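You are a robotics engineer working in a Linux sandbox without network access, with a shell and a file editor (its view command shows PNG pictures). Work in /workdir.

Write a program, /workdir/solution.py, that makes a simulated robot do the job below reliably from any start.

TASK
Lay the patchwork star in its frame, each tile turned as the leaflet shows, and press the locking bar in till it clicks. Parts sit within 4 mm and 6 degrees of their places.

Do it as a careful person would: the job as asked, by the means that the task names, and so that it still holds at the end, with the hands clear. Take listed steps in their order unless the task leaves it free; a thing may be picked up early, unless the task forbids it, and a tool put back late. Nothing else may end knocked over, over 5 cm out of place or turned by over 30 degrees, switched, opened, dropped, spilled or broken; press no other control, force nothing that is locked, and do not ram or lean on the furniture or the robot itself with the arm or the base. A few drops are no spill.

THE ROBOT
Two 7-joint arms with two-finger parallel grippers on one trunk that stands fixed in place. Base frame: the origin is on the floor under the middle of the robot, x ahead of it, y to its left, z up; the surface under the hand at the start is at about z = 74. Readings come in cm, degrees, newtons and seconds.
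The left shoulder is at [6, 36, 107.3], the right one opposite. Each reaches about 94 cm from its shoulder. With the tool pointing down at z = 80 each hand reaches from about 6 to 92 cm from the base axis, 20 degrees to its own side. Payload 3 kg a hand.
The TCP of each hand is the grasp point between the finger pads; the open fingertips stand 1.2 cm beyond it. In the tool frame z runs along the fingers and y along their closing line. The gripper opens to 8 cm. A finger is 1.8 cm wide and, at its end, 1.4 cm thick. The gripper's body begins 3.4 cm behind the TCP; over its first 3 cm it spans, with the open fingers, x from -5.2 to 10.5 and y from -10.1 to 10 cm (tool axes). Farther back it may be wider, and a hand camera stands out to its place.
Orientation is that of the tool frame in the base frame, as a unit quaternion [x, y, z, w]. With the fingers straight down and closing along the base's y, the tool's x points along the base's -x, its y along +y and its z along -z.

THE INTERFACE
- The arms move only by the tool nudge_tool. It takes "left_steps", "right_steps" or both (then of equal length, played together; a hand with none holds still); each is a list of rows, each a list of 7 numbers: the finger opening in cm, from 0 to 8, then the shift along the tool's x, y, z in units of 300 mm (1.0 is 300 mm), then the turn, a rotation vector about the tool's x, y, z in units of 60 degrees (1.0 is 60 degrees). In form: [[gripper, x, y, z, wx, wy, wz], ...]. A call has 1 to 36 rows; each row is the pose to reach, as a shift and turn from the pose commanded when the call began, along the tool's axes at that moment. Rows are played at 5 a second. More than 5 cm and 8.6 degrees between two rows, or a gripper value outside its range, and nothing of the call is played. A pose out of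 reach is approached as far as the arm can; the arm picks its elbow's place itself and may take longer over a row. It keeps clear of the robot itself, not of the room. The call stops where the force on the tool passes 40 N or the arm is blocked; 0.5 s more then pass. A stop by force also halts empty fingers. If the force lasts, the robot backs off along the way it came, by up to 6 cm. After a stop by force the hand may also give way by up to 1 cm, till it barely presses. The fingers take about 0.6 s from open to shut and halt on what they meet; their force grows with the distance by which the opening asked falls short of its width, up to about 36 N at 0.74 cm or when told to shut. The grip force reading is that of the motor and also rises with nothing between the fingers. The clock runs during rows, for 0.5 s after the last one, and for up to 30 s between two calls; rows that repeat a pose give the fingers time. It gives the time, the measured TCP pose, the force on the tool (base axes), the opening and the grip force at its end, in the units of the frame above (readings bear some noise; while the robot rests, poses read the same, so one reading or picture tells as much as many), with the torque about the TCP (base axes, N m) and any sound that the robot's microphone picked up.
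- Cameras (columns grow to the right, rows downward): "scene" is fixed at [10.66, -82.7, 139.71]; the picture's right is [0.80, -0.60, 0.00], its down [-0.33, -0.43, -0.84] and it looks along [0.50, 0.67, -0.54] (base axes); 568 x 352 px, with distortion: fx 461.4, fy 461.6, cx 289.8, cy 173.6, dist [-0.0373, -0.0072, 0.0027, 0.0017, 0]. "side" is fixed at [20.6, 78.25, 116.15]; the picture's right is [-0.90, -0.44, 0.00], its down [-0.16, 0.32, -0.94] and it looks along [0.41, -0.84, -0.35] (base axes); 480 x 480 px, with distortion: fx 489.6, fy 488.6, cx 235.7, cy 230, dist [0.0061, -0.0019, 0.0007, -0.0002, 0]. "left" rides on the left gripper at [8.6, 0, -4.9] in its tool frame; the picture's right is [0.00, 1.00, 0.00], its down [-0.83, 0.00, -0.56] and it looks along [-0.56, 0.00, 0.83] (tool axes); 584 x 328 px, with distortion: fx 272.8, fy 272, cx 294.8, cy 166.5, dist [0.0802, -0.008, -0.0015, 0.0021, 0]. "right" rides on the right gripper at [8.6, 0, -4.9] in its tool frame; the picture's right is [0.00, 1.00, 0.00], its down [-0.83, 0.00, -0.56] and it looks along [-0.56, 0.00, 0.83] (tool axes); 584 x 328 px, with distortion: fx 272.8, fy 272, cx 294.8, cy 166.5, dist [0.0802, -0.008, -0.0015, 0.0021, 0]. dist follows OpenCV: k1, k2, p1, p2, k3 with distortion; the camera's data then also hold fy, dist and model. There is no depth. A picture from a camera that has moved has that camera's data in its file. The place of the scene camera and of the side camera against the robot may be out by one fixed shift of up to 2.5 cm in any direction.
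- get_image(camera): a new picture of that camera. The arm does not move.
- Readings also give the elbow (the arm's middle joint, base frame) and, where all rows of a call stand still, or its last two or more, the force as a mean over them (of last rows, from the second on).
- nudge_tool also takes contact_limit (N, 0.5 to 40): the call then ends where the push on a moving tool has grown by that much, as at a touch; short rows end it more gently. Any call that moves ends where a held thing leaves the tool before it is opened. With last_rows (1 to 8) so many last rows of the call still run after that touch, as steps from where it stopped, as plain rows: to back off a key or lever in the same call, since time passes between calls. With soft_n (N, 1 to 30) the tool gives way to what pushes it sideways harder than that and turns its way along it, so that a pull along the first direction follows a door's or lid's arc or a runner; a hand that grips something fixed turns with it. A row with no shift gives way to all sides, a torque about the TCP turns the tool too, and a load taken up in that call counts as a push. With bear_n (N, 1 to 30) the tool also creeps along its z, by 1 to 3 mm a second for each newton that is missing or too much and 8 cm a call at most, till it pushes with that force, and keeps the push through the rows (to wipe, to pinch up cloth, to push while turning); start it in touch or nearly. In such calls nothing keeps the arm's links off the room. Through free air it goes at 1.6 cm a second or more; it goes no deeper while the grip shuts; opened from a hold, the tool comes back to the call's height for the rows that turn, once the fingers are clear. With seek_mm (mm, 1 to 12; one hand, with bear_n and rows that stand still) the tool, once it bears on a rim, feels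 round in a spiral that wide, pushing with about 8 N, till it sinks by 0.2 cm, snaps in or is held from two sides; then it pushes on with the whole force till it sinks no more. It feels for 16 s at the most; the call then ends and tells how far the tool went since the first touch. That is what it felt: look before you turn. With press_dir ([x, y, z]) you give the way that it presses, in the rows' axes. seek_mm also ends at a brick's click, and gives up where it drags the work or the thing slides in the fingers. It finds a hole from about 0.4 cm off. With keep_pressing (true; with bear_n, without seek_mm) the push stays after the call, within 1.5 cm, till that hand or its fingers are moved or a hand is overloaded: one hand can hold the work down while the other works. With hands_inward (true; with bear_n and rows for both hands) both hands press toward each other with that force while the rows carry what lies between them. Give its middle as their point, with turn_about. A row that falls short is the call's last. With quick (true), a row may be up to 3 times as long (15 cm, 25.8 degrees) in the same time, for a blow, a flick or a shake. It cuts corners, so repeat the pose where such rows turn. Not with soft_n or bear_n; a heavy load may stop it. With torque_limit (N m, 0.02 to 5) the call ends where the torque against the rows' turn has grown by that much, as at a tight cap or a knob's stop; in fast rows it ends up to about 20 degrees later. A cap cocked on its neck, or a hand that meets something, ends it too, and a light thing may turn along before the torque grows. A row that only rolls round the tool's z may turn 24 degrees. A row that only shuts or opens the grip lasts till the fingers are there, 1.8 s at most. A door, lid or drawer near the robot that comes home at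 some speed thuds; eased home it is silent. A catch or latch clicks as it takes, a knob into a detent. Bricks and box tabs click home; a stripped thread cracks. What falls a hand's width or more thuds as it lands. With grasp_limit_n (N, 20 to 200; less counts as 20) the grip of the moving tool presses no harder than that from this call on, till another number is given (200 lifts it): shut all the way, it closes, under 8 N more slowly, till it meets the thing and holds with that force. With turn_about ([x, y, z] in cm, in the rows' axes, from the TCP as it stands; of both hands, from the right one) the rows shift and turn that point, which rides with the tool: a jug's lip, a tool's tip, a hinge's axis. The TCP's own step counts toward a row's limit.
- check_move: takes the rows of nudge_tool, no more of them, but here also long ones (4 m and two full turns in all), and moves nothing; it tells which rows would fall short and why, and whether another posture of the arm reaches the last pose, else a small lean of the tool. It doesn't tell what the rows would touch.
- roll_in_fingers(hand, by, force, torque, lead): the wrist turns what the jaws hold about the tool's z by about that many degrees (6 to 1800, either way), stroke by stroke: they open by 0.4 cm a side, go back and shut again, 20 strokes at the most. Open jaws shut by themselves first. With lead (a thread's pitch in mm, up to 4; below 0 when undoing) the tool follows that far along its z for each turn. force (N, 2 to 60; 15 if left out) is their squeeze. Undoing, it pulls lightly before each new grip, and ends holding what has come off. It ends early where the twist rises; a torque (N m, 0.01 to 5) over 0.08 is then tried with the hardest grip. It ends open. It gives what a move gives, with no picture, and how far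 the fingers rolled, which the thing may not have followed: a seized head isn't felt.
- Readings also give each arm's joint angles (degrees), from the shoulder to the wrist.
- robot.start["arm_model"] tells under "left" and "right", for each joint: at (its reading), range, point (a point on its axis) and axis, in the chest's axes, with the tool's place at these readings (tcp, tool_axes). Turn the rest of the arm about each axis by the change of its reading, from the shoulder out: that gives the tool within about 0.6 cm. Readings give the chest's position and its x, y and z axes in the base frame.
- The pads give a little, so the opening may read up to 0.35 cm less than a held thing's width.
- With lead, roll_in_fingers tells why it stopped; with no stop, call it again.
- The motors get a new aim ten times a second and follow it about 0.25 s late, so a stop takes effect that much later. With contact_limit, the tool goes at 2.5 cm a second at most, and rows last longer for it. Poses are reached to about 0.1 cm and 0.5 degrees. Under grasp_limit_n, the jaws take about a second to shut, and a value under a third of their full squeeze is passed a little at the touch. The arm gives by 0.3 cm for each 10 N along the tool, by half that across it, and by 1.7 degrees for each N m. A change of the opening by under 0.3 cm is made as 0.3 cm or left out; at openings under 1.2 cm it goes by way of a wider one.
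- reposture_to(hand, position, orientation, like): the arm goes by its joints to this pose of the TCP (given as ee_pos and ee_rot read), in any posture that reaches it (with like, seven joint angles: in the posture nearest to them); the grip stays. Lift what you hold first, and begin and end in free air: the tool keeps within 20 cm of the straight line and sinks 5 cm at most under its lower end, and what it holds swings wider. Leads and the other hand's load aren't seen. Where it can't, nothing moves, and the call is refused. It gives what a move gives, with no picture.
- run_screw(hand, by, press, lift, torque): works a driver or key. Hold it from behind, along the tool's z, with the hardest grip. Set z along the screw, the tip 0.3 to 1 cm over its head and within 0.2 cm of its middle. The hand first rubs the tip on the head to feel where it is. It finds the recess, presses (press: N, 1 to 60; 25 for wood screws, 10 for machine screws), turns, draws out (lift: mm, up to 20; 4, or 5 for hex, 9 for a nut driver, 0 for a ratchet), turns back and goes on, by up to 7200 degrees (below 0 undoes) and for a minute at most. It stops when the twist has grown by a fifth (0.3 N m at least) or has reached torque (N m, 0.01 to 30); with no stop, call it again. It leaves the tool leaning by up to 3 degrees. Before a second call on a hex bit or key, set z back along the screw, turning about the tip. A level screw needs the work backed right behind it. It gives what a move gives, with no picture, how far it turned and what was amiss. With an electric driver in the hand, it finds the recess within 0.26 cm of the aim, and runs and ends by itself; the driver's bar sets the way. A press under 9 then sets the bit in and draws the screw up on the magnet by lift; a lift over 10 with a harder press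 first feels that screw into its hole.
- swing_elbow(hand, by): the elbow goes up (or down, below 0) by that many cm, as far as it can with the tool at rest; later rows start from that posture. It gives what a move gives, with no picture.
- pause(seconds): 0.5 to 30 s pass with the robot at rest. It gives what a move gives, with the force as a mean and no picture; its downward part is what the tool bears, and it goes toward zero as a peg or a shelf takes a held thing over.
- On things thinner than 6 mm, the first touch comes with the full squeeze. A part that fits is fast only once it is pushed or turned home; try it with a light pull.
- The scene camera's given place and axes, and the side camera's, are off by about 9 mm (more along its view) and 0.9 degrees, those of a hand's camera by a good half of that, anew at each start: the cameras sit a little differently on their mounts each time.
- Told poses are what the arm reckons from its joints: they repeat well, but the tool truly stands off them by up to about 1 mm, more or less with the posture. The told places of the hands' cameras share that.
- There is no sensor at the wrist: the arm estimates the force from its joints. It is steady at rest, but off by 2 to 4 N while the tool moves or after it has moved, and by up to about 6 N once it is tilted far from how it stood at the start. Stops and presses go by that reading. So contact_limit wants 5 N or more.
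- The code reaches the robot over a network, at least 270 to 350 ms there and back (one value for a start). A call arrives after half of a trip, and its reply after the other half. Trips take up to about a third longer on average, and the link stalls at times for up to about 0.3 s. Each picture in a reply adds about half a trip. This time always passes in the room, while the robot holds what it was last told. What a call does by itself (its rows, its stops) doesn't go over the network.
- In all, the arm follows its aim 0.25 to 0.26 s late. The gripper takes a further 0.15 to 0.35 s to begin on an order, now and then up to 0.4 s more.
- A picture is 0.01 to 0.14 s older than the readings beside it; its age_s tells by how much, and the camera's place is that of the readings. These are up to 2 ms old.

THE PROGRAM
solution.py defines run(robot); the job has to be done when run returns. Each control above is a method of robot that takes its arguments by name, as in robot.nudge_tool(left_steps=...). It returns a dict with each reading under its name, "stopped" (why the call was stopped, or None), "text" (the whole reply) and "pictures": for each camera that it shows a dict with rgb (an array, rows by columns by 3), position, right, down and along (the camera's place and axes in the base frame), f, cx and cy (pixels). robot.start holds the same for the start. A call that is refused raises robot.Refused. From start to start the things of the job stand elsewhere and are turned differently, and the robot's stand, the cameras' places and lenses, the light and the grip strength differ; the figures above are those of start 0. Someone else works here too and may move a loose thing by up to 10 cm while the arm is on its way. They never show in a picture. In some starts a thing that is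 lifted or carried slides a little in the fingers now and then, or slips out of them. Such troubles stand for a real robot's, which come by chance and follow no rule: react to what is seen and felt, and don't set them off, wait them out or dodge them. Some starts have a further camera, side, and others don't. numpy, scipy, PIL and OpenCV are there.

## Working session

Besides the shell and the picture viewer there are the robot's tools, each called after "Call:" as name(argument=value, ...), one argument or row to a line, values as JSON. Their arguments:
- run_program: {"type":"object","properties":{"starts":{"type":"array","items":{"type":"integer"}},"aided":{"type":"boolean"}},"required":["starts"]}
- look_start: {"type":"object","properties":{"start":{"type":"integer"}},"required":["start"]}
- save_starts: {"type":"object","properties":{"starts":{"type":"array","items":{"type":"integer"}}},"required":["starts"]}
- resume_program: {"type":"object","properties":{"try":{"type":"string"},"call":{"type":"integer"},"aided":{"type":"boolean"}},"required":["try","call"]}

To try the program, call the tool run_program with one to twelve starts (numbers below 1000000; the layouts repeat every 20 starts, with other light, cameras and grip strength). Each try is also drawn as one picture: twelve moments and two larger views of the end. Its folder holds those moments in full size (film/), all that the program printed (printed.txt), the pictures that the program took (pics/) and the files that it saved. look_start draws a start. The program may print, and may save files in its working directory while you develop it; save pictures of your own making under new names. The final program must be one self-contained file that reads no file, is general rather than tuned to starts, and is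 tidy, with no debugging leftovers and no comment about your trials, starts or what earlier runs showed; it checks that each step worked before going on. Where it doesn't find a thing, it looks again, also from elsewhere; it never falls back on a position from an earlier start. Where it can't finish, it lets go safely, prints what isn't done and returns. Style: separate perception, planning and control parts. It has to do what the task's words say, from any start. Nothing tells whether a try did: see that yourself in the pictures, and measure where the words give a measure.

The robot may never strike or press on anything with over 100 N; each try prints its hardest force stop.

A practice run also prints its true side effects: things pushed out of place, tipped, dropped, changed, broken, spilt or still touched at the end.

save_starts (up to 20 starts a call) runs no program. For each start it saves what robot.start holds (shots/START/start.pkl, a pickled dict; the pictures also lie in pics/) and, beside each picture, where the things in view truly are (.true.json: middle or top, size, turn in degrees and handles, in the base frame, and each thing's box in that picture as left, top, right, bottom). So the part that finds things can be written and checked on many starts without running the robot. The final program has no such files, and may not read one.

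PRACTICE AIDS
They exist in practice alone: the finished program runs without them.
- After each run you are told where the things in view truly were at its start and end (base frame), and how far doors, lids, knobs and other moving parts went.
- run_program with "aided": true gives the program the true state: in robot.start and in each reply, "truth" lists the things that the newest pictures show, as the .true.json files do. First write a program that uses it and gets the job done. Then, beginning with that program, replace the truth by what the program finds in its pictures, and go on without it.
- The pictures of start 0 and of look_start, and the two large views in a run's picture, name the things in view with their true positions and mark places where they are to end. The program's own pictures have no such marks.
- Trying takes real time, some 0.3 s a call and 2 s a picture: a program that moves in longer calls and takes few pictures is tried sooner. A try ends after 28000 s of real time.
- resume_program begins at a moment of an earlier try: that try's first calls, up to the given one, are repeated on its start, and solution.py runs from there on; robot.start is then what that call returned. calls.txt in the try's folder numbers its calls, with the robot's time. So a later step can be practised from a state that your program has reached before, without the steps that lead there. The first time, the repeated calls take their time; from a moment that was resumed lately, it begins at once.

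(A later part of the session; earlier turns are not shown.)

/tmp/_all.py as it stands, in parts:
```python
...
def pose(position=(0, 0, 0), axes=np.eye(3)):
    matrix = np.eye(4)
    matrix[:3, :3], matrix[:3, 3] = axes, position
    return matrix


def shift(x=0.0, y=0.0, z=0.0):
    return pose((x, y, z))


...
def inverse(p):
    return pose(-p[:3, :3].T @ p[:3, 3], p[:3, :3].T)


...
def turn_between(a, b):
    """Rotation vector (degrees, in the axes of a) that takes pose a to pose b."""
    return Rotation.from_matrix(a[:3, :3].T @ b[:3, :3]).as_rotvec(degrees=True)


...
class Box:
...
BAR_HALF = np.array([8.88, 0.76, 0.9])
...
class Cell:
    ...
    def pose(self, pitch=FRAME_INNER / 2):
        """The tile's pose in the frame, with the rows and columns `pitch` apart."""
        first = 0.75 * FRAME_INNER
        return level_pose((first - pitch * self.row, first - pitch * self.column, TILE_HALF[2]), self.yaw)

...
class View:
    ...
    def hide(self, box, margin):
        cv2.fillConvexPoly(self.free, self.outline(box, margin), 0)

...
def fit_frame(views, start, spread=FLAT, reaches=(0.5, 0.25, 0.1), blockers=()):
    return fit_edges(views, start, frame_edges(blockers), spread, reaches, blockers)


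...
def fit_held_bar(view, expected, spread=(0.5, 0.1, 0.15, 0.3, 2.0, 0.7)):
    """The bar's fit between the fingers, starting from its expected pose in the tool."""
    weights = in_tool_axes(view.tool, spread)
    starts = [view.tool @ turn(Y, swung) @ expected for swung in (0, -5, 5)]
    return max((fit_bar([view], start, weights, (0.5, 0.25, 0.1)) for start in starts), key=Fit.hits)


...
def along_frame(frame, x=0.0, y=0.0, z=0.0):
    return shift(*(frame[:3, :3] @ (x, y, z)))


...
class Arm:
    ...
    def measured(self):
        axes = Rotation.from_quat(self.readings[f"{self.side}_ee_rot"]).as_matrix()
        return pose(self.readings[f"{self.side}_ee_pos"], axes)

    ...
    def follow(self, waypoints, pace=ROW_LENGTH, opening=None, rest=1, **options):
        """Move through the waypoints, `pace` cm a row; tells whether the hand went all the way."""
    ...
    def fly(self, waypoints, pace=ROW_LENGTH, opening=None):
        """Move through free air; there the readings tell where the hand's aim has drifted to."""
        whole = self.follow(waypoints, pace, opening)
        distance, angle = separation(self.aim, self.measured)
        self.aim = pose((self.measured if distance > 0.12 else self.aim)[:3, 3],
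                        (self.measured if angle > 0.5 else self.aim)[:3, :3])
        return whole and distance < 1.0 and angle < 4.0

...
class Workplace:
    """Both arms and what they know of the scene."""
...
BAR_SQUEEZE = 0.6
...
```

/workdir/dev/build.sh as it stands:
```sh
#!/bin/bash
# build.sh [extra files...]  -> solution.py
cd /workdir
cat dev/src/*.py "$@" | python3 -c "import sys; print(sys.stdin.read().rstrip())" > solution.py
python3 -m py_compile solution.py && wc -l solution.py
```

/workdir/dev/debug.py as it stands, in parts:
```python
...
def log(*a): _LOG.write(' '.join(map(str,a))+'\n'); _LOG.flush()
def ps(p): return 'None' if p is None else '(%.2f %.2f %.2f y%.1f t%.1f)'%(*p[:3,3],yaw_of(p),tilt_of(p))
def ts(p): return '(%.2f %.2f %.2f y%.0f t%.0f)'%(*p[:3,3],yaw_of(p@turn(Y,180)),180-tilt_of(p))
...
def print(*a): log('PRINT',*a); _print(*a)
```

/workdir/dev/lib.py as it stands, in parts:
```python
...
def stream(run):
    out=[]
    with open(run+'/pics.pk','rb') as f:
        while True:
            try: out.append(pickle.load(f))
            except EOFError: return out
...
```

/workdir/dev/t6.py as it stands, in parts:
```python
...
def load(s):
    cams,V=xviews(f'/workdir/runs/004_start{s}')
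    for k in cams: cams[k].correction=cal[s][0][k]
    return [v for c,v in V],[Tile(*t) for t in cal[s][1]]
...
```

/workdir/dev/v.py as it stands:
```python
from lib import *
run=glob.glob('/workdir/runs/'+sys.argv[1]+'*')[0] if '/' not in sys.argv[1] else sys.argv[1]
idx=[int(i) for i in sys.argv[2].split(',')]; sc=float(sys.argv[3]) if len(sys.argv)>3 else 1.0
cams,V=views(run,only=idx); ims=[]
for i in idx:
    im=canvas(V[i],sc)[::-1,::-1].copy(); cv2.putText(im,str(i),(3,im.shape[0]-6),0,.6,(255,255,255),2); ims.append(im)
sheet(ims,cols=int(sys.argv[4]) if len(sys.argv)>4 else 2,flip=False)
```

```bash
cd /workdir; cat dev/src/52* dev/src/54*; cat dev/debug.py dev/tail.py dev/x7.py dev/ed.py
```

```text
# =============================================================================
# Planning: taking, laying and setting aside tiles
# =============================================================================
HOVER = 4.5            # the hand looks from this far before it grips
TILE_GRIP_DEPTH = 1.35
RELEASE_OPENING = TILE_SIZE + 0.6
LAY_PITCH = 4.43       # a little closer than the cells, which leaves room for the last tile and the bar
LAY_SHORT = 2.1        # a tile is set down this far before its cell, so the far finger has room
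LAY_ASIDE = 0.6        # it comes down this far from its left neighbour, then slides up to it
CARRY_CLEARANCE = 0.9
LEAST_GAP = 0.15
LEANS = (0, 8, -8, 16, -16, 25, -25, 34)


def fingertip_drop(tool):
    """How far the lowest corner of the fingertips lies under the TCP."""
    return -FINGERTIP * tool[2, 2] + FINGER_WIDTH / 2 * abs(tool[2, 0])


def top_grip(top_z, depth, yaw, lean):
    """The tool's pose, in a thing's axes, with the fingertips `depth` under its top."""
    tool = tool_down((0, 0, 0), yaw, lean)
    return shift(z=top_z - depth + fingertip_drop(tool)) @ tool


@dataclass
class Laying:
    """The tool's poses for putting a held tile down before its cell and pushing it home."""
    above: np.ndarray
    lowering: list
    pusher: np.ndarray


def pusher_pose(frame, tool, tile_place, direction):
    """Shut fingers, turned about like the tool, that touch a tile in the frame to push it along a direction."""
    local = squared(inverse(frame) @ tool, 1, direction)
    local[:3, 3] = tile_place - (TILE_HALF[0] + FINGER_THICKNESS) * direction
    local[2, 3] = TILE_HEIGHT - 1.1 + fingertip_drop(local)
    return frame @ local


def along_frame(frame, x=0.0, y=0.0, z=0.0):
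    return shift(*(frame[:3, :3] @ (x, y, z)))


def plan_laying(scene, room, reach, cell, held):
    """How a tile that sits at `held` in the tool goes into its cell; None if it can't as it is held."""
    frame, seat = scene.frame, cell.pose(LAY_PITCH)
    slide_height = FRAME_WALL + 0.25 if cell.column == 3 else 0.35
    for quarter in (0, 90, 180, 270) if cell.kind == "plain" else (0,):
        down = frame @ shift(x=-LAY_SHORT, z=0.03) @ seat @ turn(Z, quarter) @ inverse(held)
        if abs(down[:3, 1] @ frame[:3, 0]) < math.cos(math.radians(5)):
            continue
        above = along_frame(frame, y=-LAY_ASIDE, z=TILE_HEIGHT + CARRY_CLEARANCE) @ down
        pusher = pusher_pose(frame, down, seat[:3, 3], X)
        behind = along_frame(frame, x=-LAY_SHORT - 0.6) @ pusher
        if (all(reach.allows(p) for p in (above, down, pusher))
                and Solids(hand_boxes(RELEASE_OPENING)).gap(room, down) > 0.1
                and Solids(hand_boxes(0)).gap(room, behind) > LEAST_GAP):
            beside = shift(z=slide_height) @ down
            return Laying(above, [along_frame(frame, y=-LAY_ASIDE) @ beside, beside, down], pusher)
    return None


@dataclass
class Pick:
    """One way for one arm to grip a tile or the bar."""
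    side: str
    thing: object
    grip: np.ndarray       # the tool's pose in the thing's axes
    opening: float = WIDE_OPEN
    cost: float = 0.0

    @property
    def tool(self):
        return self.thing.pose @ self.grip

    @property
    def hover(self):
        return self.tool @ shift(z=-HOVER)

    def assess(self, room, reach):
        """Choose the opening and rate the grip; False if the hand doesn't get there."""
        if not (reach.allows(self.tool) and reach.allows(self.hover)):
            return False
        width = 2 * abs(self.grip[:3, 1]) @ self.thing.half
        for play in (1.3, 0.7):
            self.opening = min(width + play, WIDE_OPEN)
            hand = Solids(hand_boxes(self.opening))
            gap = hand.gap(room, self.tool)
            if gap > LEAST_GAP and all(hand.gap(room, self.tool @ shift(z=-k)) > LEAST_GAP for k in (1.5, HOVER)):
                lean = math.degrees(math.acos(min(abs(self.grip[:3, 2]).max(), 1.0)))
                self.cost = 3 * max(0.4 - gap, 0) + (1.3 - play) + lean / 25 + (180 - tilt_of(self.tool)) / 50
                return True
        return False


def flush_grips(depth=TILE_GRIP_DEPTH):
    return [top_grip(TILE_HALF[2], depth, yaw, lean) for lean in LEANS for yaw in (0, 90, 180, 270)]


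def makeshift_grips(tile):
    """Shallow, upright or askew grips, good enough to move a tile to a better place."""
    levelled = inverse(tile.pose) @ level_pose(tile.pose[:3, 3], yaw_of(tile.pose))
    yield from ((grip, 0.0) for grip in flush_grips())
    yield from ((grip, 1.0) for grip in flush_grips(0.7))
    for twist in (0, 12, -12, 24, -24):
        for depth in (TILE_GRIP_DEPTH, 0.8):
            yield from ((levelled @ turn(Z, twist) @ grip, 2.0 + abs(twist) / 8 + TILE_GRIP_DEPTH - depth)
                        for grip in flush_grips(depth))


def laying_grips(scene, reaches, cell, tile):
    """The arms and grips with which a tile can be laid straight into a cell."""
    room = scene.room(without=tile)
    return [(side, grip) for side, reach in reaches.items() for grip in flush_grips()
            if plan_laying(scene, room, reach, cell, inverse(grip))]


def direct_picks(scene, reaches, cell, tiles):
    picks = []
    usual = laying_grips(scene, reaches, cell, None)
    for tile in tiles:
        room = scene.room(without=tile)
        options = laying_grips(scene, reaches, cell, tile) if is_near_frame(scene, tile) else usual
        picks += [pick for pick in (Pick(side, tile, grip) for side, grip in options)
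                  if pick.assess(room, reaches[pick.side])]
    return picks


def makeshift_picks(scene, reaches, tiles):
    picks = []
    for tile, (side, reach) in itertools.product(tiles, reaches.items()):
        room, found = scene.room(without=tile), []
        for grip, drawback in makeshift_grips(tile):
            if len(found) >= 6:
                break
            pick = Pick(side, tile, grip)
            if pick.assess(room, reach):
                pick.cost += 10.0 + drawback
                found.append(pick)
        picks += found
    return picks


def is_near_frame(scene, tile):
    x, y, _ = apply(inverse(scene.frame), tile.pose[:3, 3])
    return FRAME_NEAR - 8.0 < x < FRAME_OUTER and abs(y) < FRAME_OUTER + 1.0


def tiles_in_the_way(scene, cell):
    """Loose tiles in the frame, on it, or where the fingers work at a cell."""
    x, y, _ = cell.pose()[:3, 3]
    zones = Solids([Box.spanning((FRAME_NEAR, FRAME_INNER), (-FRAME_INNER, FRAME_INNER), (0, 6)),
                    Box.spanning((x - 8.2, x), (y - 2.5, y + 2.5), (0.2, 6))])
    return [tile for tile in scene.loose if zones.gap(Solids([tile.box()]), scene.frame) < 0.1]


def neighbours_of(scene, tiles):
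    """The loose tiles that may keep the hand from the given ones."""
    return [other for other in scene.loose if other not in tiles
            and any(np.linalg.norm((other.pose - tile.pose)[:3, 3]) < 8.0 for tile in tiles)]


def resting_places(scene, room, near, use_frame):
    """Free level spots round the frame, the nearest first."""
    disc = Solids([Box(np.eye(4), np.array([3.2, 3.2, 0.5]))])
    spots = []
    for x, y in itertools.product(np.arange(-22.0, 10.0, 1.5), np.arange(-33.0, 33.5, 1.5)):
        point = apply(scene.frame, (x, y, 0))
        ground = scene.ground(point, 3.3)
        in_front = x < 0 and abs(y) < FRAME_OUTER + 4 and x > FRAME_NEAR - 9
        if ground is not None and (use_frame or not (in_front or ground > scene.frame[2, 3] - 0.1)):
            spots.append(np.array([*point[:2], ground + TILE_HALF[2]]))
    spots.sort(key=lambda spot: np.linalg.norm(spot - near))
    return (spot for spot in spots if disc.gap(room, shift(*spot) @ shift(z=0.6)) > 0.9)


def plan_setting_aside(scene, reaches, side, tool, held, kind, cell):
    """Tool poses that put a held tile on a free spot, from where it can go into a cell of its kind."""
    room, reach = scene.room(), reaches[side]
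    hand = Solids(hand_boxes(2 * abs(held[1, :3]) @ TILE_HALF + 1.0))
    needed = cell.kind == kind
    now = tool @ held
    level = level_pose(now[:3, 3], yaw_of(now))
    attitudes = [blend(level, now, share)[:3, :3] for share in (0.0, 0.5, 1.0)]
    for onward in (laying_grips(scene, reaches, cell, None) if needed else [], []):
        for spot in resting_places(scene, room, now[:3, 3], use_frame=bool(onward)):
            for axes, turned in itertools.product(attitudes, sorted(range(-150, 181, 30), key=abs)):
                height = abs(axes[2]) @ TILE_HALF - TILE_HALF[2] + 0.05
                down = pose(spot + height * Z, rotation(Z, turned) @ axes) @ inverse(held)
                if not (reach.allows(down, 2.0) and hand.gap(room, down) > LEAST_GAP):
                    continue
                tile = Tile(kind, level_pose(spot, yaw_of(now) + turned))
                if not onward or any(is_easy(Pick(other, tile, grip), room, reaches[other])
                                     for other, grip in onward):
                    yield down
                    break


def is_easy(pick, room, reach):
    return reach.allows(pick.tool, 3.0) and pick.assess(room, reach) and pick.cost < 1.5


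# =============================================================================
# Planning: taking the bar, passing it from hand to hand, and fitting it
# =============================================================================
BAR_GRIP_DEPTH = 0.4   # the bar ends level with the tiles, so the fingers can hold it by its top alone
END_GRIP = 7.75        # between a peg and the bar's end
BAR_OPENING = 3.4


def bar_grip(along, depth, roll=0, lean=0, camera_outward=True):
    """The tool's pose in the bar's axes, coming at the face that is rolled so far from the top."""
    height = BAR_HALF[2] if roll % 180 == 0 else BAR_HALF[1]
    yaw = 180 if (along > 0) == camera_outward else 0
    return turn(X, roll) @ shift(x=along) @ top_grip(height, depth, yaw, lean)


def bar_seats(frame):
    """The bar's two poses when it is pressed home."""
    return [frame @ level_pose((HOLE_X, 0, BAR_HALF[2]), yaw) for yaw in (90, -90)]


def plan_fitting(frame, reach, held):
    """The bar's seat for a hand that holds it at `held`; None if the arm can't put it there."""
    seats = [seat for seat in bar_seats(frame) if reach.allows(seat @ inverse(held), 3.0)]
    return min(seats, key=lambda seat: abs(reach.posture(seat @ inverse(held))[1]), default=None)


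def fitting_grips(offsets=(1.5, -1.5)):
    """Grips near the middle, from which the camera has the nearer end in sight."""
    return [bar_grip(along, BAR_GRIP_DEPTH) for along in offsets]


def upright_picks(scene, reaches):
    """Ways to take the bar by its top as it stands."""
    if tilt_of(scene.bar.pose) > 12:
        return []
    room = scene.room(without=scene.bar)
    picks = [Pick(side, scene.bar, grip) for side, reach in reaches.items() for grip in fitting_grips()
             if plan_fitting(scene.frame, reach, inverse(grip)) is not None]
    return [pick for pick in picks if pick.assess(room, reaches[pick.side])]


def passing_picks(scene, reaches):
    """Ways to take the bar towards one end, so that the other hand can then take it by its top."""
    bar, room, picks = scene.bar, scene.room(without=scene.bar), []
    roll = max((0, 90, 180, 270), key=lambda angle: (bar.pose @ turn(X, angle))[2, 2])
    face = bar.pose @ turn(X, roll)
    askew = math.degrees(math.atan2(face[2, 1], face[2, 2]))
    options = itertools.product(reaches.items(), (END_GRIP, -END_GRIP, 4.2, -4.2), (1.2, 0.8), (0.0, 0.6, 1.0),
                                ((-14, True), (0, True), (30, False), (15, True)))
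    for (side, reach), along, depth, righted, (lean, camera_outward) in options:
        pick = Pick(side, bar, turn(X, -righted * askew) @ bar_grip(along, depth, roll, lean, camera_outward))
        if pick.assess(room, reach):
            flush = bar_grip(along, depth, roll, lean, camera_outward)
            pick.cost += (10.0 + 3 * (1.2 - depth) + righted * abs(askew) / 20 + (END_GRIP - abs(along)) / 2
                          - min(grip_beside(flush)[1], 2.5))
            picks.append(pick)
    return picks


def grip_beside(first):
    """The fitting grip for a second hand while a first one has its grip, and the room between the hands."""
    hand = Solids(hand_boxes(BAR_OPENING))
    holder = Solids([box.moved(first) for box in hand_boxes(BAR_OPENING)])
    for grip in fitting_grips(-np.sign(first[0, 3]) * np.array([1.5, 3.0, 4.5, 6.0, 7.5])):
        gap = min(hand.gap(holder, grip @ shift(z=-back)) for back in (0, HOVER))
        if gap > 1.0:
            break
    return grip, gap - (abs(grip[0, 3]) - 1.5) / 2


def strain(reach, tool, outward):
    """How awkward a tool pose is: the fingers had best point down, ahead or to the other side."""
    pointing, roll = tool[:3, 2], reach.posture(tool)[1]
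    return (max(pointing[2] + 0.7, 0) + 3 * max(pointing[2], 0) + 2 * max(-pointing[0], 0)
            + 3 * max(outward * pointing[1], 0) + max(abs(roll) - 100, 0) / 60)


def plan_handovers(scene, reaches, giver, taker, held, grip):
    """Poses of the bar at which both hands have it, the easiest first."""
    room, hand, options = scene.room(), Solids(hand_boxes(BAR_OPENING)), []
    for yaw, roll in itertools.product(range(0, 360, 30), range(0, 360, 15)):
        for aside, height in itertools.product((20, 8), (8, 12, 17)):
            place = apply(scene.frame, (-6, aside * OUTWARD[giver], height))
            p = pose(place, rotation(Z, yaw) @ rotation(X, roll))
            tools = {giver: p @ inverse(held), taker: p @ grip}
            cost = sum(strain(reaches[side], tool, OUTWARD[side]) for side, tool in tools.items())
            if cost < 3.5 and all(reaches[side].allows(tool, 3.0) and hand.gap(room, tool) > 1.5
                                  for side, tool in tools.items()):
                options.append((cost + height / 10 - aside / 40, p))
                break
    return [p for _, p in sorted(options, key=lambda option: option[0])]


def plan_press(seat, tool):
    """Shut fingers, turned like the tool, with one of them on the middle of the seated bar and off the tiles."""
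    frame_x = np.cross(seat[:3, 0], Z)
    frame_x *= np.sign(frame_x[0])
    axes = squared(squared(tool, 2, Z), 1, frame_x)[:3, :3]
    return pose(seat[:3, 3] + (BAR_HALF[2] + FINGERTIP) * Z - (FINGER_THICKNESS - 0.55) * frame_x, axes)


# ---- dev only: logging
import pickle as _pk, time as _tm
_LOG=open('log.txt','w'); _PICS=open('pics.pk','wb'); _N=[0,0]
np.set_printoptions(precision=2,suppress=True,linewidth=220)
def log(*a): _LOG.write(' '.join(map(str,a))+'\n'); _LOG.flush()
def ps(p): return 'None' if p is None else '(%.2f %.2f %.2f y%.1f t%.1f)'%(*p[:3,3],yaw_of(p),tilt_of(p))
def ts(p): return '(%.2f %.2f %.2f y%.0f t%.0f)'%(*p[:3,3],yaw_of(p@turn(Y,180)),180-tilt_of(p))
class _Spy:
    def __init__(s,r): s.r=r; s.start=r.start; s.Refused=r.Refused
    def __getattr__(s,k):
        f=getattr(s.r,k)
        def g(**kw):
            _N[1]+=1; o=f(**kw)
            if k=='check_move' and any('short' in x for x in o): log('  #%d check'%_N[1],o['text'][:400].replace('\n',' | '))
            return o
        return g
_look=Arm.look
def _look2(self):
    picture=self.robot.get_image(camera=self.side)['pictures'][self.side]
    _pk.dump((self.side,picture,self.gap,self.camera.correction),_PICS); _PICS.flush()
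    log('  #%d pic %d'%(_N[1],_N[0]),self.side); _N[0]+=1
    return View(picture,self.camera,self.gap)
Arm.look=_look2
_follow=Arm.follow
def _follow2(self,waypoints,*a,**k):
    goal=waypoints[-1]; r=_follow(self,waypoints,*a,**k); R=self.readings; m=self.measured
    log('  #%d %.0fs'%(_N[1],R['clock']),self.side[0],ts(goal),'e',m[:3,3]-goal[:3,3],'%.1f'%separation(m,goal)[1],'F',self.force,'gap %.2f/%.1f'%(self.gap,self.opening),'q7 %.0f/%.0f'%(R[self.side+'_joint angles'][6],self.reach.posture(m)[1]),(R['stopped'] or '')[:110],R.get('heard',''))
    return r
Arm.follow=_follow2
def _wrap(owner,name,before=None,after=None):
    f=getattr(owner,name) if owner else globals()[name]
    def g(*a,**k):
        if before: log(name,before(*a,**k))
        r=f(*a,**k)
        if after: log(name,'->',after(r,*a,**k))
        return r
    setattr(owner,name,g) if owner else globals().__setitem__(name,g)
def _dump(sc): return 'tz %.2f frame %s leaflet %s bar %s\n'%(sc.table_z,ps(sc.frame),ps(sc.leaflet),ps(sc.bar and sc.bar.pose))+' '.join(t.kind[:3]+ps(t.pose) for t in sc.loose)
def _held(p): return 'None' if p is None else '%s z-axis %s x-axis %s'%(p[:3,3],p[:3,2],p[:3,0])
_wrap(Workplace,'survey',after=lambda r,s:_dump(s.scene))
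_wrap(Workplace,'search',after=lambda r,s,*a,**k:_dump(s.scene))
_wrap(Workplace,'travel',after=None)
_wrap(TileLayer,'bring_tile',before=lambda s,c:'======== %s'%c)
_wrap(Workplace,'approach',after=lambda p,*a:'%s %s %s cost %.1f open %.1f grip %s'%(p.side,getattr(p.thing,'kind','bar'),ps(p.thing.pose),p.cost,p.opening,p.grip[:3,3]))
_wrap(Scene,'find_bar',after=lambda r,s,*a:'%s %s'%(r,s.bar and _held(s.bar.pose)))
_wrap(TileLayer,'set_aside',before=lambda *a:'')
_wrap(Scene,'update_tiles',after=lambda r,s,v,c,rad:' '.join(t.kind[:3]+ps(t.pose) for t in s.loose if np.linalg.norm((t.pose[:3,3]-c)[:2])<rad+4))
_wrap(None,'measure_held',after=lambda r,v,k,e:_held(r)+' was '+_held(e))
_wrap(Scene,'track_frame',after=lambda r,s,v:'%s %s'%(r,ps(s.frame)))
_wrap(Scene,'measure_laid',after=lambda r,s,v,c,e:'None' if r is None else 'off %s %.1f'%((r-c.pose())[:2,3],wrap(yaw_of(r)-c.yaw)))
_print=print
def print(*a): log('PRINT',*a); _print(*a)
_run=run
def run(robot):
    try: _run(_Spy(robot))
    except Exception:
        import traceback; log(traceback.format_exc()); _print('EXC',traceback.format_exc()[-300:])
def run(robot):
    place=Workplace(robot); place.survey(); f=BarFitter(place); sc=place.scene
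    f.find(); arm,held=f.take()
    seat=plan_fitting(sc.frame,arm.reach,held); down=seat@inverse(held)
    f.carry(arm,held,along_frame(sc.frame,x=-2.0,z=2.0)@down); arm.look()
    f.carry(arm,held,along_frame(sc.frame,z=1.8)@down); arm.look()
    _pk.dump((sc.frame,held,arm.side,seat),open('st.pk','wb'))
def sub(f,a,b,n=1):
    f='/workdir/dev/src/'+f; s=open(f).read(); assert s.count(a)>=1,(f,a); open(f,'w').write(s.replace(a,b) if n==0 else s.replace(a,b,n))
def cut(f,a,b,new):
    """replace from marker a up to (not including) marker b (None: the end)"""
    f='/workdir/dev/src/'+f; s=open(f).read(); i=s.index(a); j=len(s) if b is None else s.index(b,i+1); open(f,'w').write(s[:i]+new+s[j:])
def add(f,new):
    f='/workdir/dev/src/'+f; s=open(f).read().rstrip('\n'); open(f,'w').write(s+'\n\n\n'+new.strip('\n')+'\n\n\n')
```

```bash
cd /workdir; ls runs/009_start6; tail -12 runs/009_start6/log.txt | cut -c1-220; tail -5 runs/009_start6/calls.txt | cut -c1-200; cat dev/lib.py | head -60; cat dev/t19.py
```

```text
calls.txt
film
film.png
log.txt
pics
pics.pk
printed.txt
solution.py
st.pk
  #89 pic 22 left
PRINT handover 28 0.9032258064516129 [0.12 0.12 0.17] [0.15 0.86 0.14]
  #90 184s l (64.31 -26.31 86.64 y-179 t45) e [-0.01  0.04  0.03] 0.2 F [ 2.2 -2.5 -1. ] gap 3.35/3.4 q7 -152/-153  
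  #91 186s l (64.35 -27.74 85.23 y-179 t45) e [0.06 0.04 0.08] 0.2 F [ 1.2 -2.  -0.2] gap 3.35/3.4 q7 -151/-153  
  #92 187s l (64.35 -27.74 85.23 y-179 t45) e [0.06 0.04 0.09] 0.2 F [ 1.2 -1.8 -0.1] gap 1.44/0.6 q7 -152/-153  
  #93 189s r (53.70 -29.58 84.35 y-0 t45) e [-0.01  0.03 -0.02] 0.4 F [-0.4 -2.9  1.8] gap 3.43/3.4 q7 -5/14  
  #94 191s r (53.70 -33.12 87.88 y-0 t45) e [-0.05  0.02 -0.04] 0.4 F [-0.8 -2.8  1.6] gap 3.43/3.4 q7 -5/14  
  #96 193s r (45.00 -45.00 104.01 y0 t0) e [ 0.03 -0.01 -0.03] 0.3 F [ 0.1 -1.  -0.3] gap 8.00/8.0 q7 13/13  
  #98 198s l (55.65 -6.06 80.41 y-90 t0) e [0.07 0.04 0.06] 0.1 F [ 0.6 -0.6 -1.8] gap 1.44/0.6 q7 -52/-50  
  #99 pic 23 left
  #101 200s l (57.65 -6.06 80.21 y-90 t0) e [-0.02  0.05  0.  ] 0.1 F [0.2 0.3 0.3] gap 1.44/0.6 q7 -53/-51  
  #102 pic 24 left
98 197.8 s nudge_tool
99 198.2 s get_image
100 198.8 s check_move
101 200.1 s nudge_tool
102 200.4 s get_image
import glob,os,pickle,json,sys,time
_src=''.join(open(f).read() for f in sorted(glob.glob('/workdir/dev/src/*.py')))
open('/tmp/_all.py','w').write(_src)
exec(compile(_src,'/tmp/_all.py','exec'))
np.set_printoptions(precision=2,suppress=True,linewidth=200)
def truth(s):
    T={}
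    for f in glob.glob(f'/workdir/shots/{s%20}/pics/*.true.json'):
        for t in json.load(open(f))['things']: T[tuple(t['centre'])]=t
    return list(T.values())
def xviews(run):
    cams={'left':Camera(),'right':Camera()}
    return cams,[(c,View(p,cams[c],8.0)) for c,p,_ in pickle.load(open(run+'/pics.pkl','rb')) if c in cams]
def canvas(v,sc=2):
    im=np.clip(v.rgb[:,:,::-1],0,255).astype(np.uint8).copy(); im[v.free==0]//=2
    return cv2.resize(im,None,fx=sc,fy=sc,interpolation=cv2.INTER_CUBIC)
def line(im,v,a,b,col,sc=2):
    u=(v.project(np.array([a,b]))+0.5)*sc-0.5
    if abs(u).max()<5000: cv2.line(im,tuple((u[0]*16).astype(int).tolist()),tuple((u[1]*16).astype(int).tolist()),col,1,cv2.LINE_AA,4)
def drawbox(im,v,b,col=(0,255,0),sc=2,top=False):
    c=b.corners()
    for i in range(8):
        for k in(1,2,4):
            if not i&k and (not top or i&1): line(im,v,c[i],c[i|k],col,sc)
def sheet(ims,name='sheet',cols=2,flip=True):
    ims=[i[::-1,::-1] if flip else i for i in ims]
    while len(ims)%cols: ims.append(ims[0]*0)
    cv2.imwrite(f'/workdir/view/{name}.png',np.vstack([np.hstack(ims[i:i+cols]) for i in range(0,len(ims),cols)]))
def stream(run):
    out=[]
    with open(run+'/pics.pk','rb') as f:
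        while True:
            try: out.append(pickle.load(f))
            except EOFError: return out
def views(run,corrected=True,only=None):
    cams={'left':Camera(),'right':Camera()}; S=stream(run)
    if corrected:
        for c,p,g,k in S: cams[c].correction=k
    V=[]
    for i,(c,p,g,k) in enumerate(S):
        V.append(View(p,cams[c],g) if only is None or i in only or i<18 else None)
    return cams,V
def survey(s): return views(f'/workdir/runs/{6+s//10:03d}_start{s}',False)
def scene_views(s):
    SC=pickle.load(open('/workdir/dev/scenes.pkl','rb'))[s]; cams,V=survey(s)
    for k in cams: cams[k].correction=SC['cams'][k]
    return SC,V
from lib import *
ims=[]
for s in (1,6,14,19):
    run=f'/workdir/runs/009_start{s}'; cams,V=views(run); F,held,side,seat=pickle.load(open(run+'/st.pk','rb'))
    for n in (23,24):
        v=V[n]; f=fit_held_bar(v,held); h=inverse(v.tool)@f.pose
        print(s,n,held[:3,3],(h-held)[:3,3],turn_between(held,h),f.hits(),'%.2f'%f.support())
        im=canvas(v.unmasked(),3); drawbox(im,v,Box(f.pose,BAR_HALF),sc=3)
        v.hide(Box(f.pose,BAR_HALF),0.1); g=fit_frame([v],F,FRAME_TRACKING,(.3,.12)); print('    frame',g.pose[:3,3],'%.2f'%yaw_of(g.pose),g.hits(),'%.2f'%g.support())
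        for a,b,_ in frame_lines()+hole_lines(6)+hole_lines(-6): line(im,v,apply(g.pose,a),apply(g.pose,b),(255,255,0),3)
        if n==23: ims.append(im[:700,650:1250])
sheet(ims,cols=2)
```

```bash
cd /workdir; cat > dev/mkstate.py <<'E'
from lib import *
run='/workdir/runs/009_start%s'%sys.argv[1]
F,held,side,seat=pickle.load(open(run+'/st.pk','rb')); S=stream(run)
k={c:K for c,p,g,K in S}
print('F=np.array(%r)\nHELD=np.array(%r)\nSIDE=%r\nSEAT=np.array(%r)\nCORR=np.array(%r)'%(F.tolist(),held.tolist(),side,seat.tolist(),k[side].tolist()))
E
cd dev; python3 mkstate.py 6 > st6.py; cat > x8.py <<'E'
def run(robot):
    place=Workplace(robot); arm=place.arms[SIDE]; arm.camera.correction=CORR; arm.opening=BAR_SQUEEZE
    held=HELD; frame=F
    down=SEAT@inverse(held)
    arm.fly([along_frame(frame,x=-2.3,z=2.0)@down])
    def look():
        v=arm.look(); f=fit_held_bar(v,HELD,(0.5,0.1,0.05,0.3,0.5,0.7)); h=inverse(v.tool)@f.pose
        v.hide(Box(f.pose,BAR_HALF),0.1); g=fit_frame([v],F,np.array([0.3,0.3,0.02,0.05,0.05,0.1]),(.3,.12))
        log('held',(h-HELD)[:3,3],turn_between(HELD,h),'frame',ps(g.pose))
        return h,g.pose
    h,g=look()
    held=HELD.copy(); held[0,3]=h[0,3]
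    seat=g@inverse(F)@SEAT; down=seat@inverse(held)
    log('down',ts(down))
    for dx,dy in ((0,0),(0.1,0),(-0.1,0),(0.2,0),(-0.2,0),(0,0.1),(0,-0.1),(0.3,0),(-0.3,0),(0,0.2),(0,-0.2)):
        o=along_frame(frame,dx,dy)@down
        arm.fly([shift(z=1.2)@o],pace=1.0)
        r=arm.follow([shift(z=0.3)@o],pace=0.15,rest=2,contact_limit=7)
        log('RES',dx,dy,r,(arm.measured-down)[:3,3],arm.force)
        arm.fly([shift(z=1.2)@o],pace=1.0)
    arm.fly([along_frame(frame,x=-2.3,z=2.0)@down]); look()
E
cd ..; dev/build.sh dev/debug.py dev/st6.py dev/x8.py dev/tail.py
```

```text
2289 solution.py
```

Call:
resume_program(
  try="009_start6",
  call=102,
)

```text
start 6: the program ran to its end; ended at 260 s after 37 calls; force stops 0; side effects: pw bar is still touched; picture: runs/010_start6/film.png
truly, at the start (base frame, cm): plain tile middle [49.0, 0.2, 74.9], turned 158.0 degrees; star point tile middle [67.5, 8.3, 75.9], turned 1.0 degrees; star point tile middle [82.6, -42.5, 75.8], turned 118.0 degrees; plain tile middle [60.9, 6.1, 75.9], turned 44.0 degrees; star point tile middle [73.5, 30.7, 75.9], turned 66.0 degrees; pinwheel tile middle [50.4, -35.4, 75.5], turned 66.0 degrees; pinwheel tile middle [69.4, 22.8, 75.9], turned -60.0 degrees; star point tile middle [75.9, -25.9, 75.9], turned -4.0 degrees; star point tile middle [69.5, 15.1, 75.9], turned 16.0 degrees; pinwheel tile middle [77.1, 13.0, 75.9], turned 10.0 degrees; pinwheel tile middle [67.1, -42.0, 75.9], turned -176.0 degrees; star point tile middle [67.2, -25.9, 75.9], turned 175.0 degrees; plain tile middle [77.8, -33.1, 75.9], turned 66.0 degrees; star point tile middle [76.7, 20.2, 75.9], turned -9.0 degrees; star point tile middle [65.7, -35.6, 75.9], turned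 -86.0 degrees; plain tile middle [55.3, -46.5, 75.9], turned -71.0 degrees
truly, at the end (base frame, cm): plain tile middle [49.0, 0.2, 74.9], turned 158.0 degrees; star point tile middle [67.5, 8.3, 75.9], turned 1.0 degrees; star point tile middle [82.6, -42.5, 75.8], turned 118.0 degrees; plain tile middle [60.9, 6.1, 75.9], turned 44.0 degrees; star point tile middle [73.5, 30.7, 75.9], turned 66.0 degrees; pinwheel tile middle [50.4, -35.4, 75.5], turned 66.0 degrees; pinwheel tile middle [69.4, 22.8, 75.9], turned -60.0 degrees; star point tile middle [75.9, -25.9, 75.9], turned -4.0 degrees; star point tile middle [69.5, 15.1, 75.9], turned 16.0 degrees; pinwheel tile middle [77.1, 13.0, 75.9], turned 10.0 degrees; pinwheel tile middle [67.1, -42.0, 75.9], turned -176.0 degrees; star point tile middle [67.2, -25.9, 75.9], turned 175.0 degrees; plain tile middle [77.8, -33.1, 75.9], turned 66.0 degrees; star point tile middle [76.7, 20.2, 75.9], turned -9.0 degrees; star point tile middle [65.7, -35.6, 75.9], turned -86.0 degrees; plain tile middle [55.3, -46.5, 75.9], turned -71.0 degrees
```

```bash
cd /workdir; cut -c1-200 runs/010_start6/log.txt | grep -v "80.[0-9][0-9] y\|79.6[0-9] y"
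```

```text
  #2 pic 0 left
held [-0.04 -0.03  0.08] [ 0.13 -0.6  -0.46] frame (67.38 -8.97 75.84 y0.3 t0.0)
down (57.60 -5.98 78.44 y-90 t0)
  #4 207s l (57.60 -5.98 78.74 y-90 t0) e [0.05 0.   0.44] 0.2 F [1.9 0.8 0.4] gap 1.44/0.6 q7 -53/-51 stopped in row 7 (left hand): the force on the tool changed by as much as was asked; the commande
RES 0 0 False [0.05 0.   0.74] [1.9 0.8 0.4]
  #7 212s l (57.70 -5.98 78.74 y-90 t0) e [-0.06 -0.02  0.44] 0.2 F [0.5 0.2 0.2] gap 1.44/0.6 q7 -53/-51 stopped in row 7 (left hand): the force on the tool changed by as much as was asked; the comma
RES 0.1 0 False [ 0.04 -0.02  0.74] [0.5 0.2 0.2]
  #10 217s l (57.50 -5.98 78.74 y-90 t0) e [0.07 0.01 0.04] 0.4 F [ 1.4 -0.6  0.3] gap 1.44/0.6 q7 -53/-51  
RES -0.1 0 True [-0.03  0.01  0.34] [ 1.4 -0.6  0.3]
  #13 222s l (57.80 -5.98 78.74 y-90 t0) e [0.05 0.02 0.61] 0.3 F [ 0.5 -0.5 -0.5] gap 1.44/0.6 q7 -53/-51 stopped in row 7 (left hand): the force on the tool changed by as much as was asked; the comm
RES 0.2 0 False [0.25 0.02 0.91] [ 0.5 -0.5 -0.5]
  #16 227s l (57.40 -5.98 78.74 y-90 t0) e [-0.    0.    0.59] 0.2 F [ 0.6 -0.8  0. ] gap 1.44/0.6 q7 -53/-51 stopped in row 6 (left hand): the force on the tool changed by as much as was asked; the c
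RES -0.2 0 False [-0.2   0.    0.89] [ 0.6 -0.8  0. ]
  #19 232s l (57.60 -5.88 78.74 y-90 t0) e [-0.   -0.04  0.67] 0.2 F [-0.8 -1.7 -0.5] gap 1.44/0.6 q7 -53/-51 stopped in row 6 (left hand): the force on the tool changed by as much as was asked; the c
RES 0 0.1 False [-0.    0.06  0.97] [-0.8 -1.7 -0.5]
  #22 237s l (57.60 -6.08 78.74 y-90 t0) e [-0.05  0.02  0.11] 0.4 F [0.1 0.3 1.6] gap 1.44/0.6 q7 -53/-51  
RES 0 -0.1 True [-0.05 -0.08  0.41] [0.1 0.3 1.6]
  #25 242s l (57.90 -5.98 78.74 y-90 t0) e [-0.02 -0.05  0.57] 0.4 F [-0.8 -0.1 -0.6] gap 1.44/0.6 q7 -53/-51 stopped in row 8 (left hand): the force on the tool changed by as much as was asked; the c
RES 0.3 0 False [ 0.28 -0.05  0.87] [-0.8 -0.1 -0.6]
  #28 247s l (57.30 -5.98 78.74 y-90 t0) e [0.03 0.02 0.7 ] 0.3 F [ 0.2 -0.3 -0.2] gap 1.44/0.6 q7 -53/-51 stopped in row 5 (left hand): the force on the tool changed by as much as was asked; the comm
RES -0.3 0 False [-0.27  0.02  1.  ] [ 0.2 -0.3 -0.2]
  #31 251s l (57.60 -5.78 78.74 y-90 t0) e [ 0.02 -0.05  0.68] 0.3 F [ 0.5 -1.3 -0.1] gap 1.44/0.6 q7 -53/-51 stopped in row 5 (left hand): the force on the tool changed by as much as was asked; the c
RES 0 0.2 False [0.02 0.15 0.98] [ 0.5 -1.3 -0.1]
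  #34 257s l (57.60 -6.18 78.74 y-90 t0) e [-0.04  0.05  0.06] 0.5 F [0.8 0.8 1.7] gap 1.44/0.6 q7 -53/-51  
RES 0 -0.2 True [-0.04 -0.15  0.36] [0.8 0.8 1.7]
  #37 pic 1 left
held [-0.02 -0.03  0.07] [ 0.39  0.56 -0.48] frame (67.34 -9.07 75.85 y0.4 t0.0)
```

```bash
cd /workdir/dev; python3 - <<'E'
s=open('x8.py').read()
i=s.index('    for dx,dy in'); 
s=s[:i]+'''    for dx,dy in ((0.15,0),(-0.25,0),(0.1,0.15),(0.0,-0.35),(0.3,-0.1),(-0.3,0.2)):
        o=along_frame(frame,dx,dy)@down
        arm.fly([shift(z=1.1)@o],pace=1.0)
        r=arm.follow([arm.aim],rest=3,bear_n=6,seek_mm=8)
        log('RES',dx,dy,r,(arm.measured-down)[:3,3],arm.force,arm.readings['text'][:600].replace('\\n',' | '), [k for k in arm.readings if not k.startswith(('left','right'))])
        arm.aim=pose(arm.measured[:3,3],arm.aim[:3,:3])
        arm.fly([shift(z=1.2)@arm.aim],pace=1.0)
        arm.fly([along_frame(frame,x=-2.3,z=2.0)@down]); h,g=look()
        seat=g@inverse(F)@SEAT; down=seat@inverse(held)
'''
open('x9.py','w').write(s)
E
cd ..; dev/build.sh dev/debug.py dev/st6.py dev/x9.py dev/tail.py
```

```text
2291 solution.py
```

Call:
resume_program(
  try="009_start6",
  call=102,
)

```text
start 6: the program ran to its end; ended at 314 s after 32 calls; force stops 0; side effects: none; picture: runs/011_start6/film.png
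truly, at the start (base frame, cm): plain tile middle [49.0, 0.2, 74.9], turned 158.0 degrees; star point tile middle [67.5, 8.3, 75.9], turned 1.0 degrees; star point tile middle [82.6, -42.5, 75.8], turned 118.0 degrees; plain tile middle [60.9, 6.1, 75.9], turned 44.0 degrees; star point tile middle [73.5, 30.7, 75.9], turned 66.0 degrees; pinwheel tile middle [50.4, -35.4, 75.5], turned 66.0 degrees; pinwheel tile middle [69.4, 22.8, 75.9], turned -60.0 degrees; star point tile middle [75.9, -25.9, 75.9], turned -4.0 degrees; star point tile middle [69.5, 15.1, 75.9], turned 16.0 degrees; pinwheel tile middle [77.1, 13.0, 75.9], turned 10.0 degrees; pinwheel tile middle [67.1, -42.0, 75.9], turned -176.0 degrees; star point tile middle [67.2, -25.9, 75.9], turned 175.0 degrees; plain tile middle [77.8, -33.1, 75.9], turned 66.0 degrees; star point tile middle [76.7, 20.2, 75.9], turned -9.0 degrees; star point tile middle [65.7, -35.6, 75.9], turned -86.0 degrees; plain tile middle [55.3, -46.5, 75.9], turned -71.0 degrees
truly, at the end (base frame, cm): plain tile middle [49.0, 0.2, 74.9], turned 158.0 degrees; star point tile middle [67.5, 8.3, 75.9], turned 1.0 degrees; star point tile middle [82.7, -42.5, 75.8], turned 117.0 degrees; plain tile middle [60.9, 6.1, 75.9], turned 44.0 degrees; star point tile middle [73.5, 30.7, 75.9], turned 66.0 degrees; pinwheel tile middle [50.4, -35.4, 75.5], turned 66.0 degrees; pinwheel tile middle [69.4, 22.8, 75.9], turned -60.0 degrees; star point tile middle [75.9, -25.9, 75.9], turned -4.0 degrees; star point tile middle [69.5, 15.1, 75.9], turned 16.0 degrees; pinwheel tile middle [77.1, 13.0, 75.9], turned 10.0 degrees; pinwheel tile middle [67.1, -42.0, 75.9], turned -176.0 degrees; star point tile middle [67.2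, -25.9, 75.9], turned 175.0 degrees; plain tile middle [77.8, -33.1, 75.9], turned 66.0 degrees; star point tile middle [76.7, 20.2, 75.9], turned -9.0 degrees; star point tile middle [65.7, -35.6, 75.9], turned -86.0 degrees; plain tile middle [55.3, -46.5, 75.9], turned -71.0 degrees
```

```bash
cd /workdir; cut -c1-900 runs/011_start6/log.txt | grep  "RES\|held\|Trace\|Error" | sed 's/left_ee_pos.*\[/[/'
```

```text
held [-0.04 -0.02  0.08] [ 0.17 -0.62 -0.38] frame (67.39 -8.99 75.82 y0.2 t0.0)
  #4 210s l (57.77 -5.99 79.52 y-90 t0) e [-0.24 -0.03 -0.7 ] 1.2 F [1.7 0.5 1.3] gap 1.44/0.6 q7 -53/-50 stopped in row 4 (left hand): it sank and bears again, or is held from two sides; the commanded pose is now th 
RES 0.15 0 False [-0.09 -0.03  0.4 ] [1.7 0.5 1.3] clock: 210.3 | ['stopped', 'text', 'clock', 'the left tool went since the first touch', 'chest position', 'chest axes', 'stopped in row 4 (left hand)', 'pictures']
held [-0.06 -0.02  0.06] [ 0.26 -1.01 -0.43] frame (67.29 -9.07 75.84 y0.3 t0.0)
  #9 226s l (57.27 -6.08 79.54 y-90 t0) e [ 0.28  0.31 -1.04] 1.0 F [ 0.1 -0.4  1.2] gap 1.44/0.6 q7 -54/-52 stopped in row 4 (left hand): it sank and bears again, or is held from two sides; the commanded pose is now th 
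RES -0.25 0 False [0.03 0.31 0.06] [ 0.1 -0.4  1.2] clock: 225.5 | ['stopped', 'text', 'clock', 'the left tool went since the first touch', 'chest position', 'chest axes', 'stopped in row 4 (left hand)', 'pictures']
held [-0.1  -0.    0.01] [-0.15  0.39 -0.2 ] frame (67.36 -8.82 75.83 y-0.1 t0.0)
  #14 236s l (57.71 -5.62 79.54 y-90 t0) e [-0.15 -0.02 -1.1 ] 0.6 F [ 0.4 -1.7  0.2] gap 1.44/0.6 q7 -53/-52 stopped in row 4 (left hand): it sank and bears again, or is held from two sides; the commanded pose is now th 
RES 0.1 0.15 False [-0.05  0.13 -0.  ] [ 0.4 -1.7  0.2] clock: 236.4 | ['stopped', 'text', 'clock', 'the left tool went since the first touch', 'chest position', 'chest axes', 'stopped in row 4 (left hand)', 'pictures']
held [-0.09  0.   -0.07] [ 0.16  0.43 -0.25] frame (67.40 -8.80 75.83 y0.1 t0.0)
  #18 242s l (57.64 -6.13 79.53 y-90 t0) e [ 0.02 -0.06  0.05] 0.1 F [ 0.1 -1.3 -0.7] gap 0.51/0.6 q7 -52/-51 stopped in row 4 (left hand): the held thing left the tool; the commanded pose is now the measured one 
RES 0.0 -0.35 True [ 0.71 -0.16 -1.38] [3.1 2.6 5.7] clock: 261.0 | ['stopped', 'text', 'clock', 'the left tool went since the first touch', 'chest position', 'chest axes', 'pictures']
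held [ 0.48 -0.09  0.  ] [-0.01  0.11 -0.33] frame (67.42 -8.79 75.82 y-0.1 t0.0)
RES 0.3 -0.1 True [ 0.76  0.14 -1.37] [ 1.  -3.5  5.9] clock: 285.7 | ['stopped', 'text', 'clock', 'the left tool went since the first touch', 'chest position', 'chest axes', 'pictures']
held [ 0.51 -0.04  0.26] [-0.04  4.98  0.69] frame (67.45 -8.81 75.82 y-0.1 t0.0)
RES -0.3 0.2 True [-0.52  0.18 -1.39] [ 2.  -1.8  5. ] clock: 310.3 | ['stopped', 'text', 'clock', 'the left tool went since the first touch', 'chest position', 'chest axes', 'pictures']
held [ 0.6  -0.12  0.26] [0.02 4.94 0.44] frame (67.44 -8.89 75.82 y-0.1 t0.0)
```

```bash
cd /workdir; cut -c1-260 runs/011_start6/log.txt | head -24; python3 dev/v.py runs/011_start6 0,1,2,3,4,5 1 2
```

```text
  #1 202s l (55.35 -6.06 80.41 y-90 t0) e [ 0.06 -0.03  0.03] 0.2 F [ 0.7 -0.5  0.1] gap 1.44/0.6 q7 -52/-49  
  #2 pic 0 left
held [-0.04 -0.02  0.08] [ 0.17 -0.62 -0.38] frame (67.39 -8.99 75.82 y0.2 t0.0)
down (57.62 -5.99 78.42 y-90 t0)
  #3 204s l (57.77 -5.99 79.52 y-90 t0) e [0.03 0.03 0.1 ] 0.2 F [ 1.2 -0.8 -0.4] gap 1.44/0.6 q7 -53/-51  
  #4 210s l (57.77 -5.99 79.52 y-90 t0) e [-0.24 -0.03 -0.7 ] 1.2 F [1.7 0.5 1.3] gap 1.44/0.6 q7 -53/-50 stopped in row 4 (left hand): it sank and bears again, or is held from two sides; the commanded pose is now th 
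RES 0.15 0 False [-0.09 -0.03  0.4 ] [1.7 0.5 1.3] clock: 210.3 | left_ee_pos: [57.53, -6.02, 78.82] | left_ee_rot: [0.701, 0.713, -0.004, 0.007] | left_ft_force: [1.7, 0.5, 1.3] | left_mean force: [0.25, 1.11, 5.13] | left_torque: [0.03, 0.11, -0.13] | left_f
  #5 212s l (57.53 -6.02 80.02 y-90 t0) e [ 0.01  0.03 -0.02] 1.3 F [ 0.1 -0.5 -1.3] gap 1.44/0.6 q7 -53/-50  
  #6 213s l (55.32 -6.00 80.42 y-90 t0) e [ 0.01  0.05 -0.06] 0.4 F [ 0.6 -0.7 -1.1] gap 1.44/0.6 q7 -52/-50  
  #7 pic 1 left
held [-0.06 -0.02  0.06] [ 0.26 -1.01 -0.43] frame (67.29 -9.07 75.84 y0.3 t0.0)
  #8 216s l (57.27 -6.08 79.54 y-90 t0) e [-0.02  0.08 -0.06] 0.5 F [-0.1 -1.6 -1.1] gap 1.44/0.6 q7 -53/-51  
  #9 226s l (57.27 -6.08 79.54 y-90 t0) e [ 0.28  0.31 -1.04] 1.0 F [ 0.1 -0.4  1.2] gap 1.44/0.6 q7 -54/-52 stopped in row 4 (left hand): it sank and bears again, or is held from two sides; the commanded pose is now th 
RES -0.25 0 False [0.03 0.31 0.06] [ 0.1 -0.4  1.2] clock: 225.5 | left_ee_pos: [57.55, -5.77, 78.5] | left_ee_rot: [0.711, 0.703, 0.0, 0.003] | left_ft_force: [0.1, -0.4, 1.2] | left_mean force: [0.07, -1.5, 4.8] | left_torque: [0.3, -0.12, -0.03] | left_fing
  #10 227s l (57.55 -5.77 79.70 y-90 t0) e [ 0.   -0.01 -0.04] 1.0 F [ 0.6 -0.8 -0.4] gap 1.44/0.6 q7 -54/-52  
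  #11 228s l (55.22 -6.09 80.44 y-90 t0) e [-0.04  0.01 -0.02] 0.3 F [ 1.2 -0.8 -0.5] gap 1.44/0.6 q7 -51/-49  
  #12 pic 2 left
held [-0.1  -0.    0.01] [-0.15  0.39 -0.2 ] frame (67.36 -8.82 75.83 y-0.1 t0.0)
  #13 231s l (57.71 -5.62 79.54 y-90 t0) e [ 0.04  0.01 -0.04] 0.2 F [ 0.4 -0.9 -0.3] gap 1.44/0.6 q7 -53/-51  
  #14 236s l (57.71 -5.62 79.54 y-90 t0) e [-0.15 -0.02 -1.1 ] 0.6 F [ 0.4 -1.7  0.2] gap 1.44/0.6 q7 -53/-52 stopped in row 4 (left hand): it sank and bears again, or is held from two sides; the commanded pose is now th 
RES 0.1 0.15 False [-0.05  0.13 -0.  ] [ 0.4 -1.7  0.2] clock: 236.4 | left_ee_pos: [57.56, -5.64, 78.44] | left_ee_rot: [0.71, 0.705, -0.004, 0.002] | left_ft_force: [0.4, -1.7, 0.2] | left_mean force: [-0.21, -1.41, 3.53] | left_torque: [0.24, 0.12, -0.08] |
  #15 238s l (57.56 -5.64 79.64 y-90 t0) e [ 0.02 -0.02 -0.05] 0.7 F [-0.6 -0.4 -1. ] gap 1.44/0.6 q7 -53/-52  
  #16 239s l (55.31 -5.77 80.44 y-90 t0) e [ 0.02 -0.03  0.04] 0.4 F [ 1.7  0.3 -1.3] gap 1.44/0.6 q7 -51/-50  
  #17 pic 3 left
```

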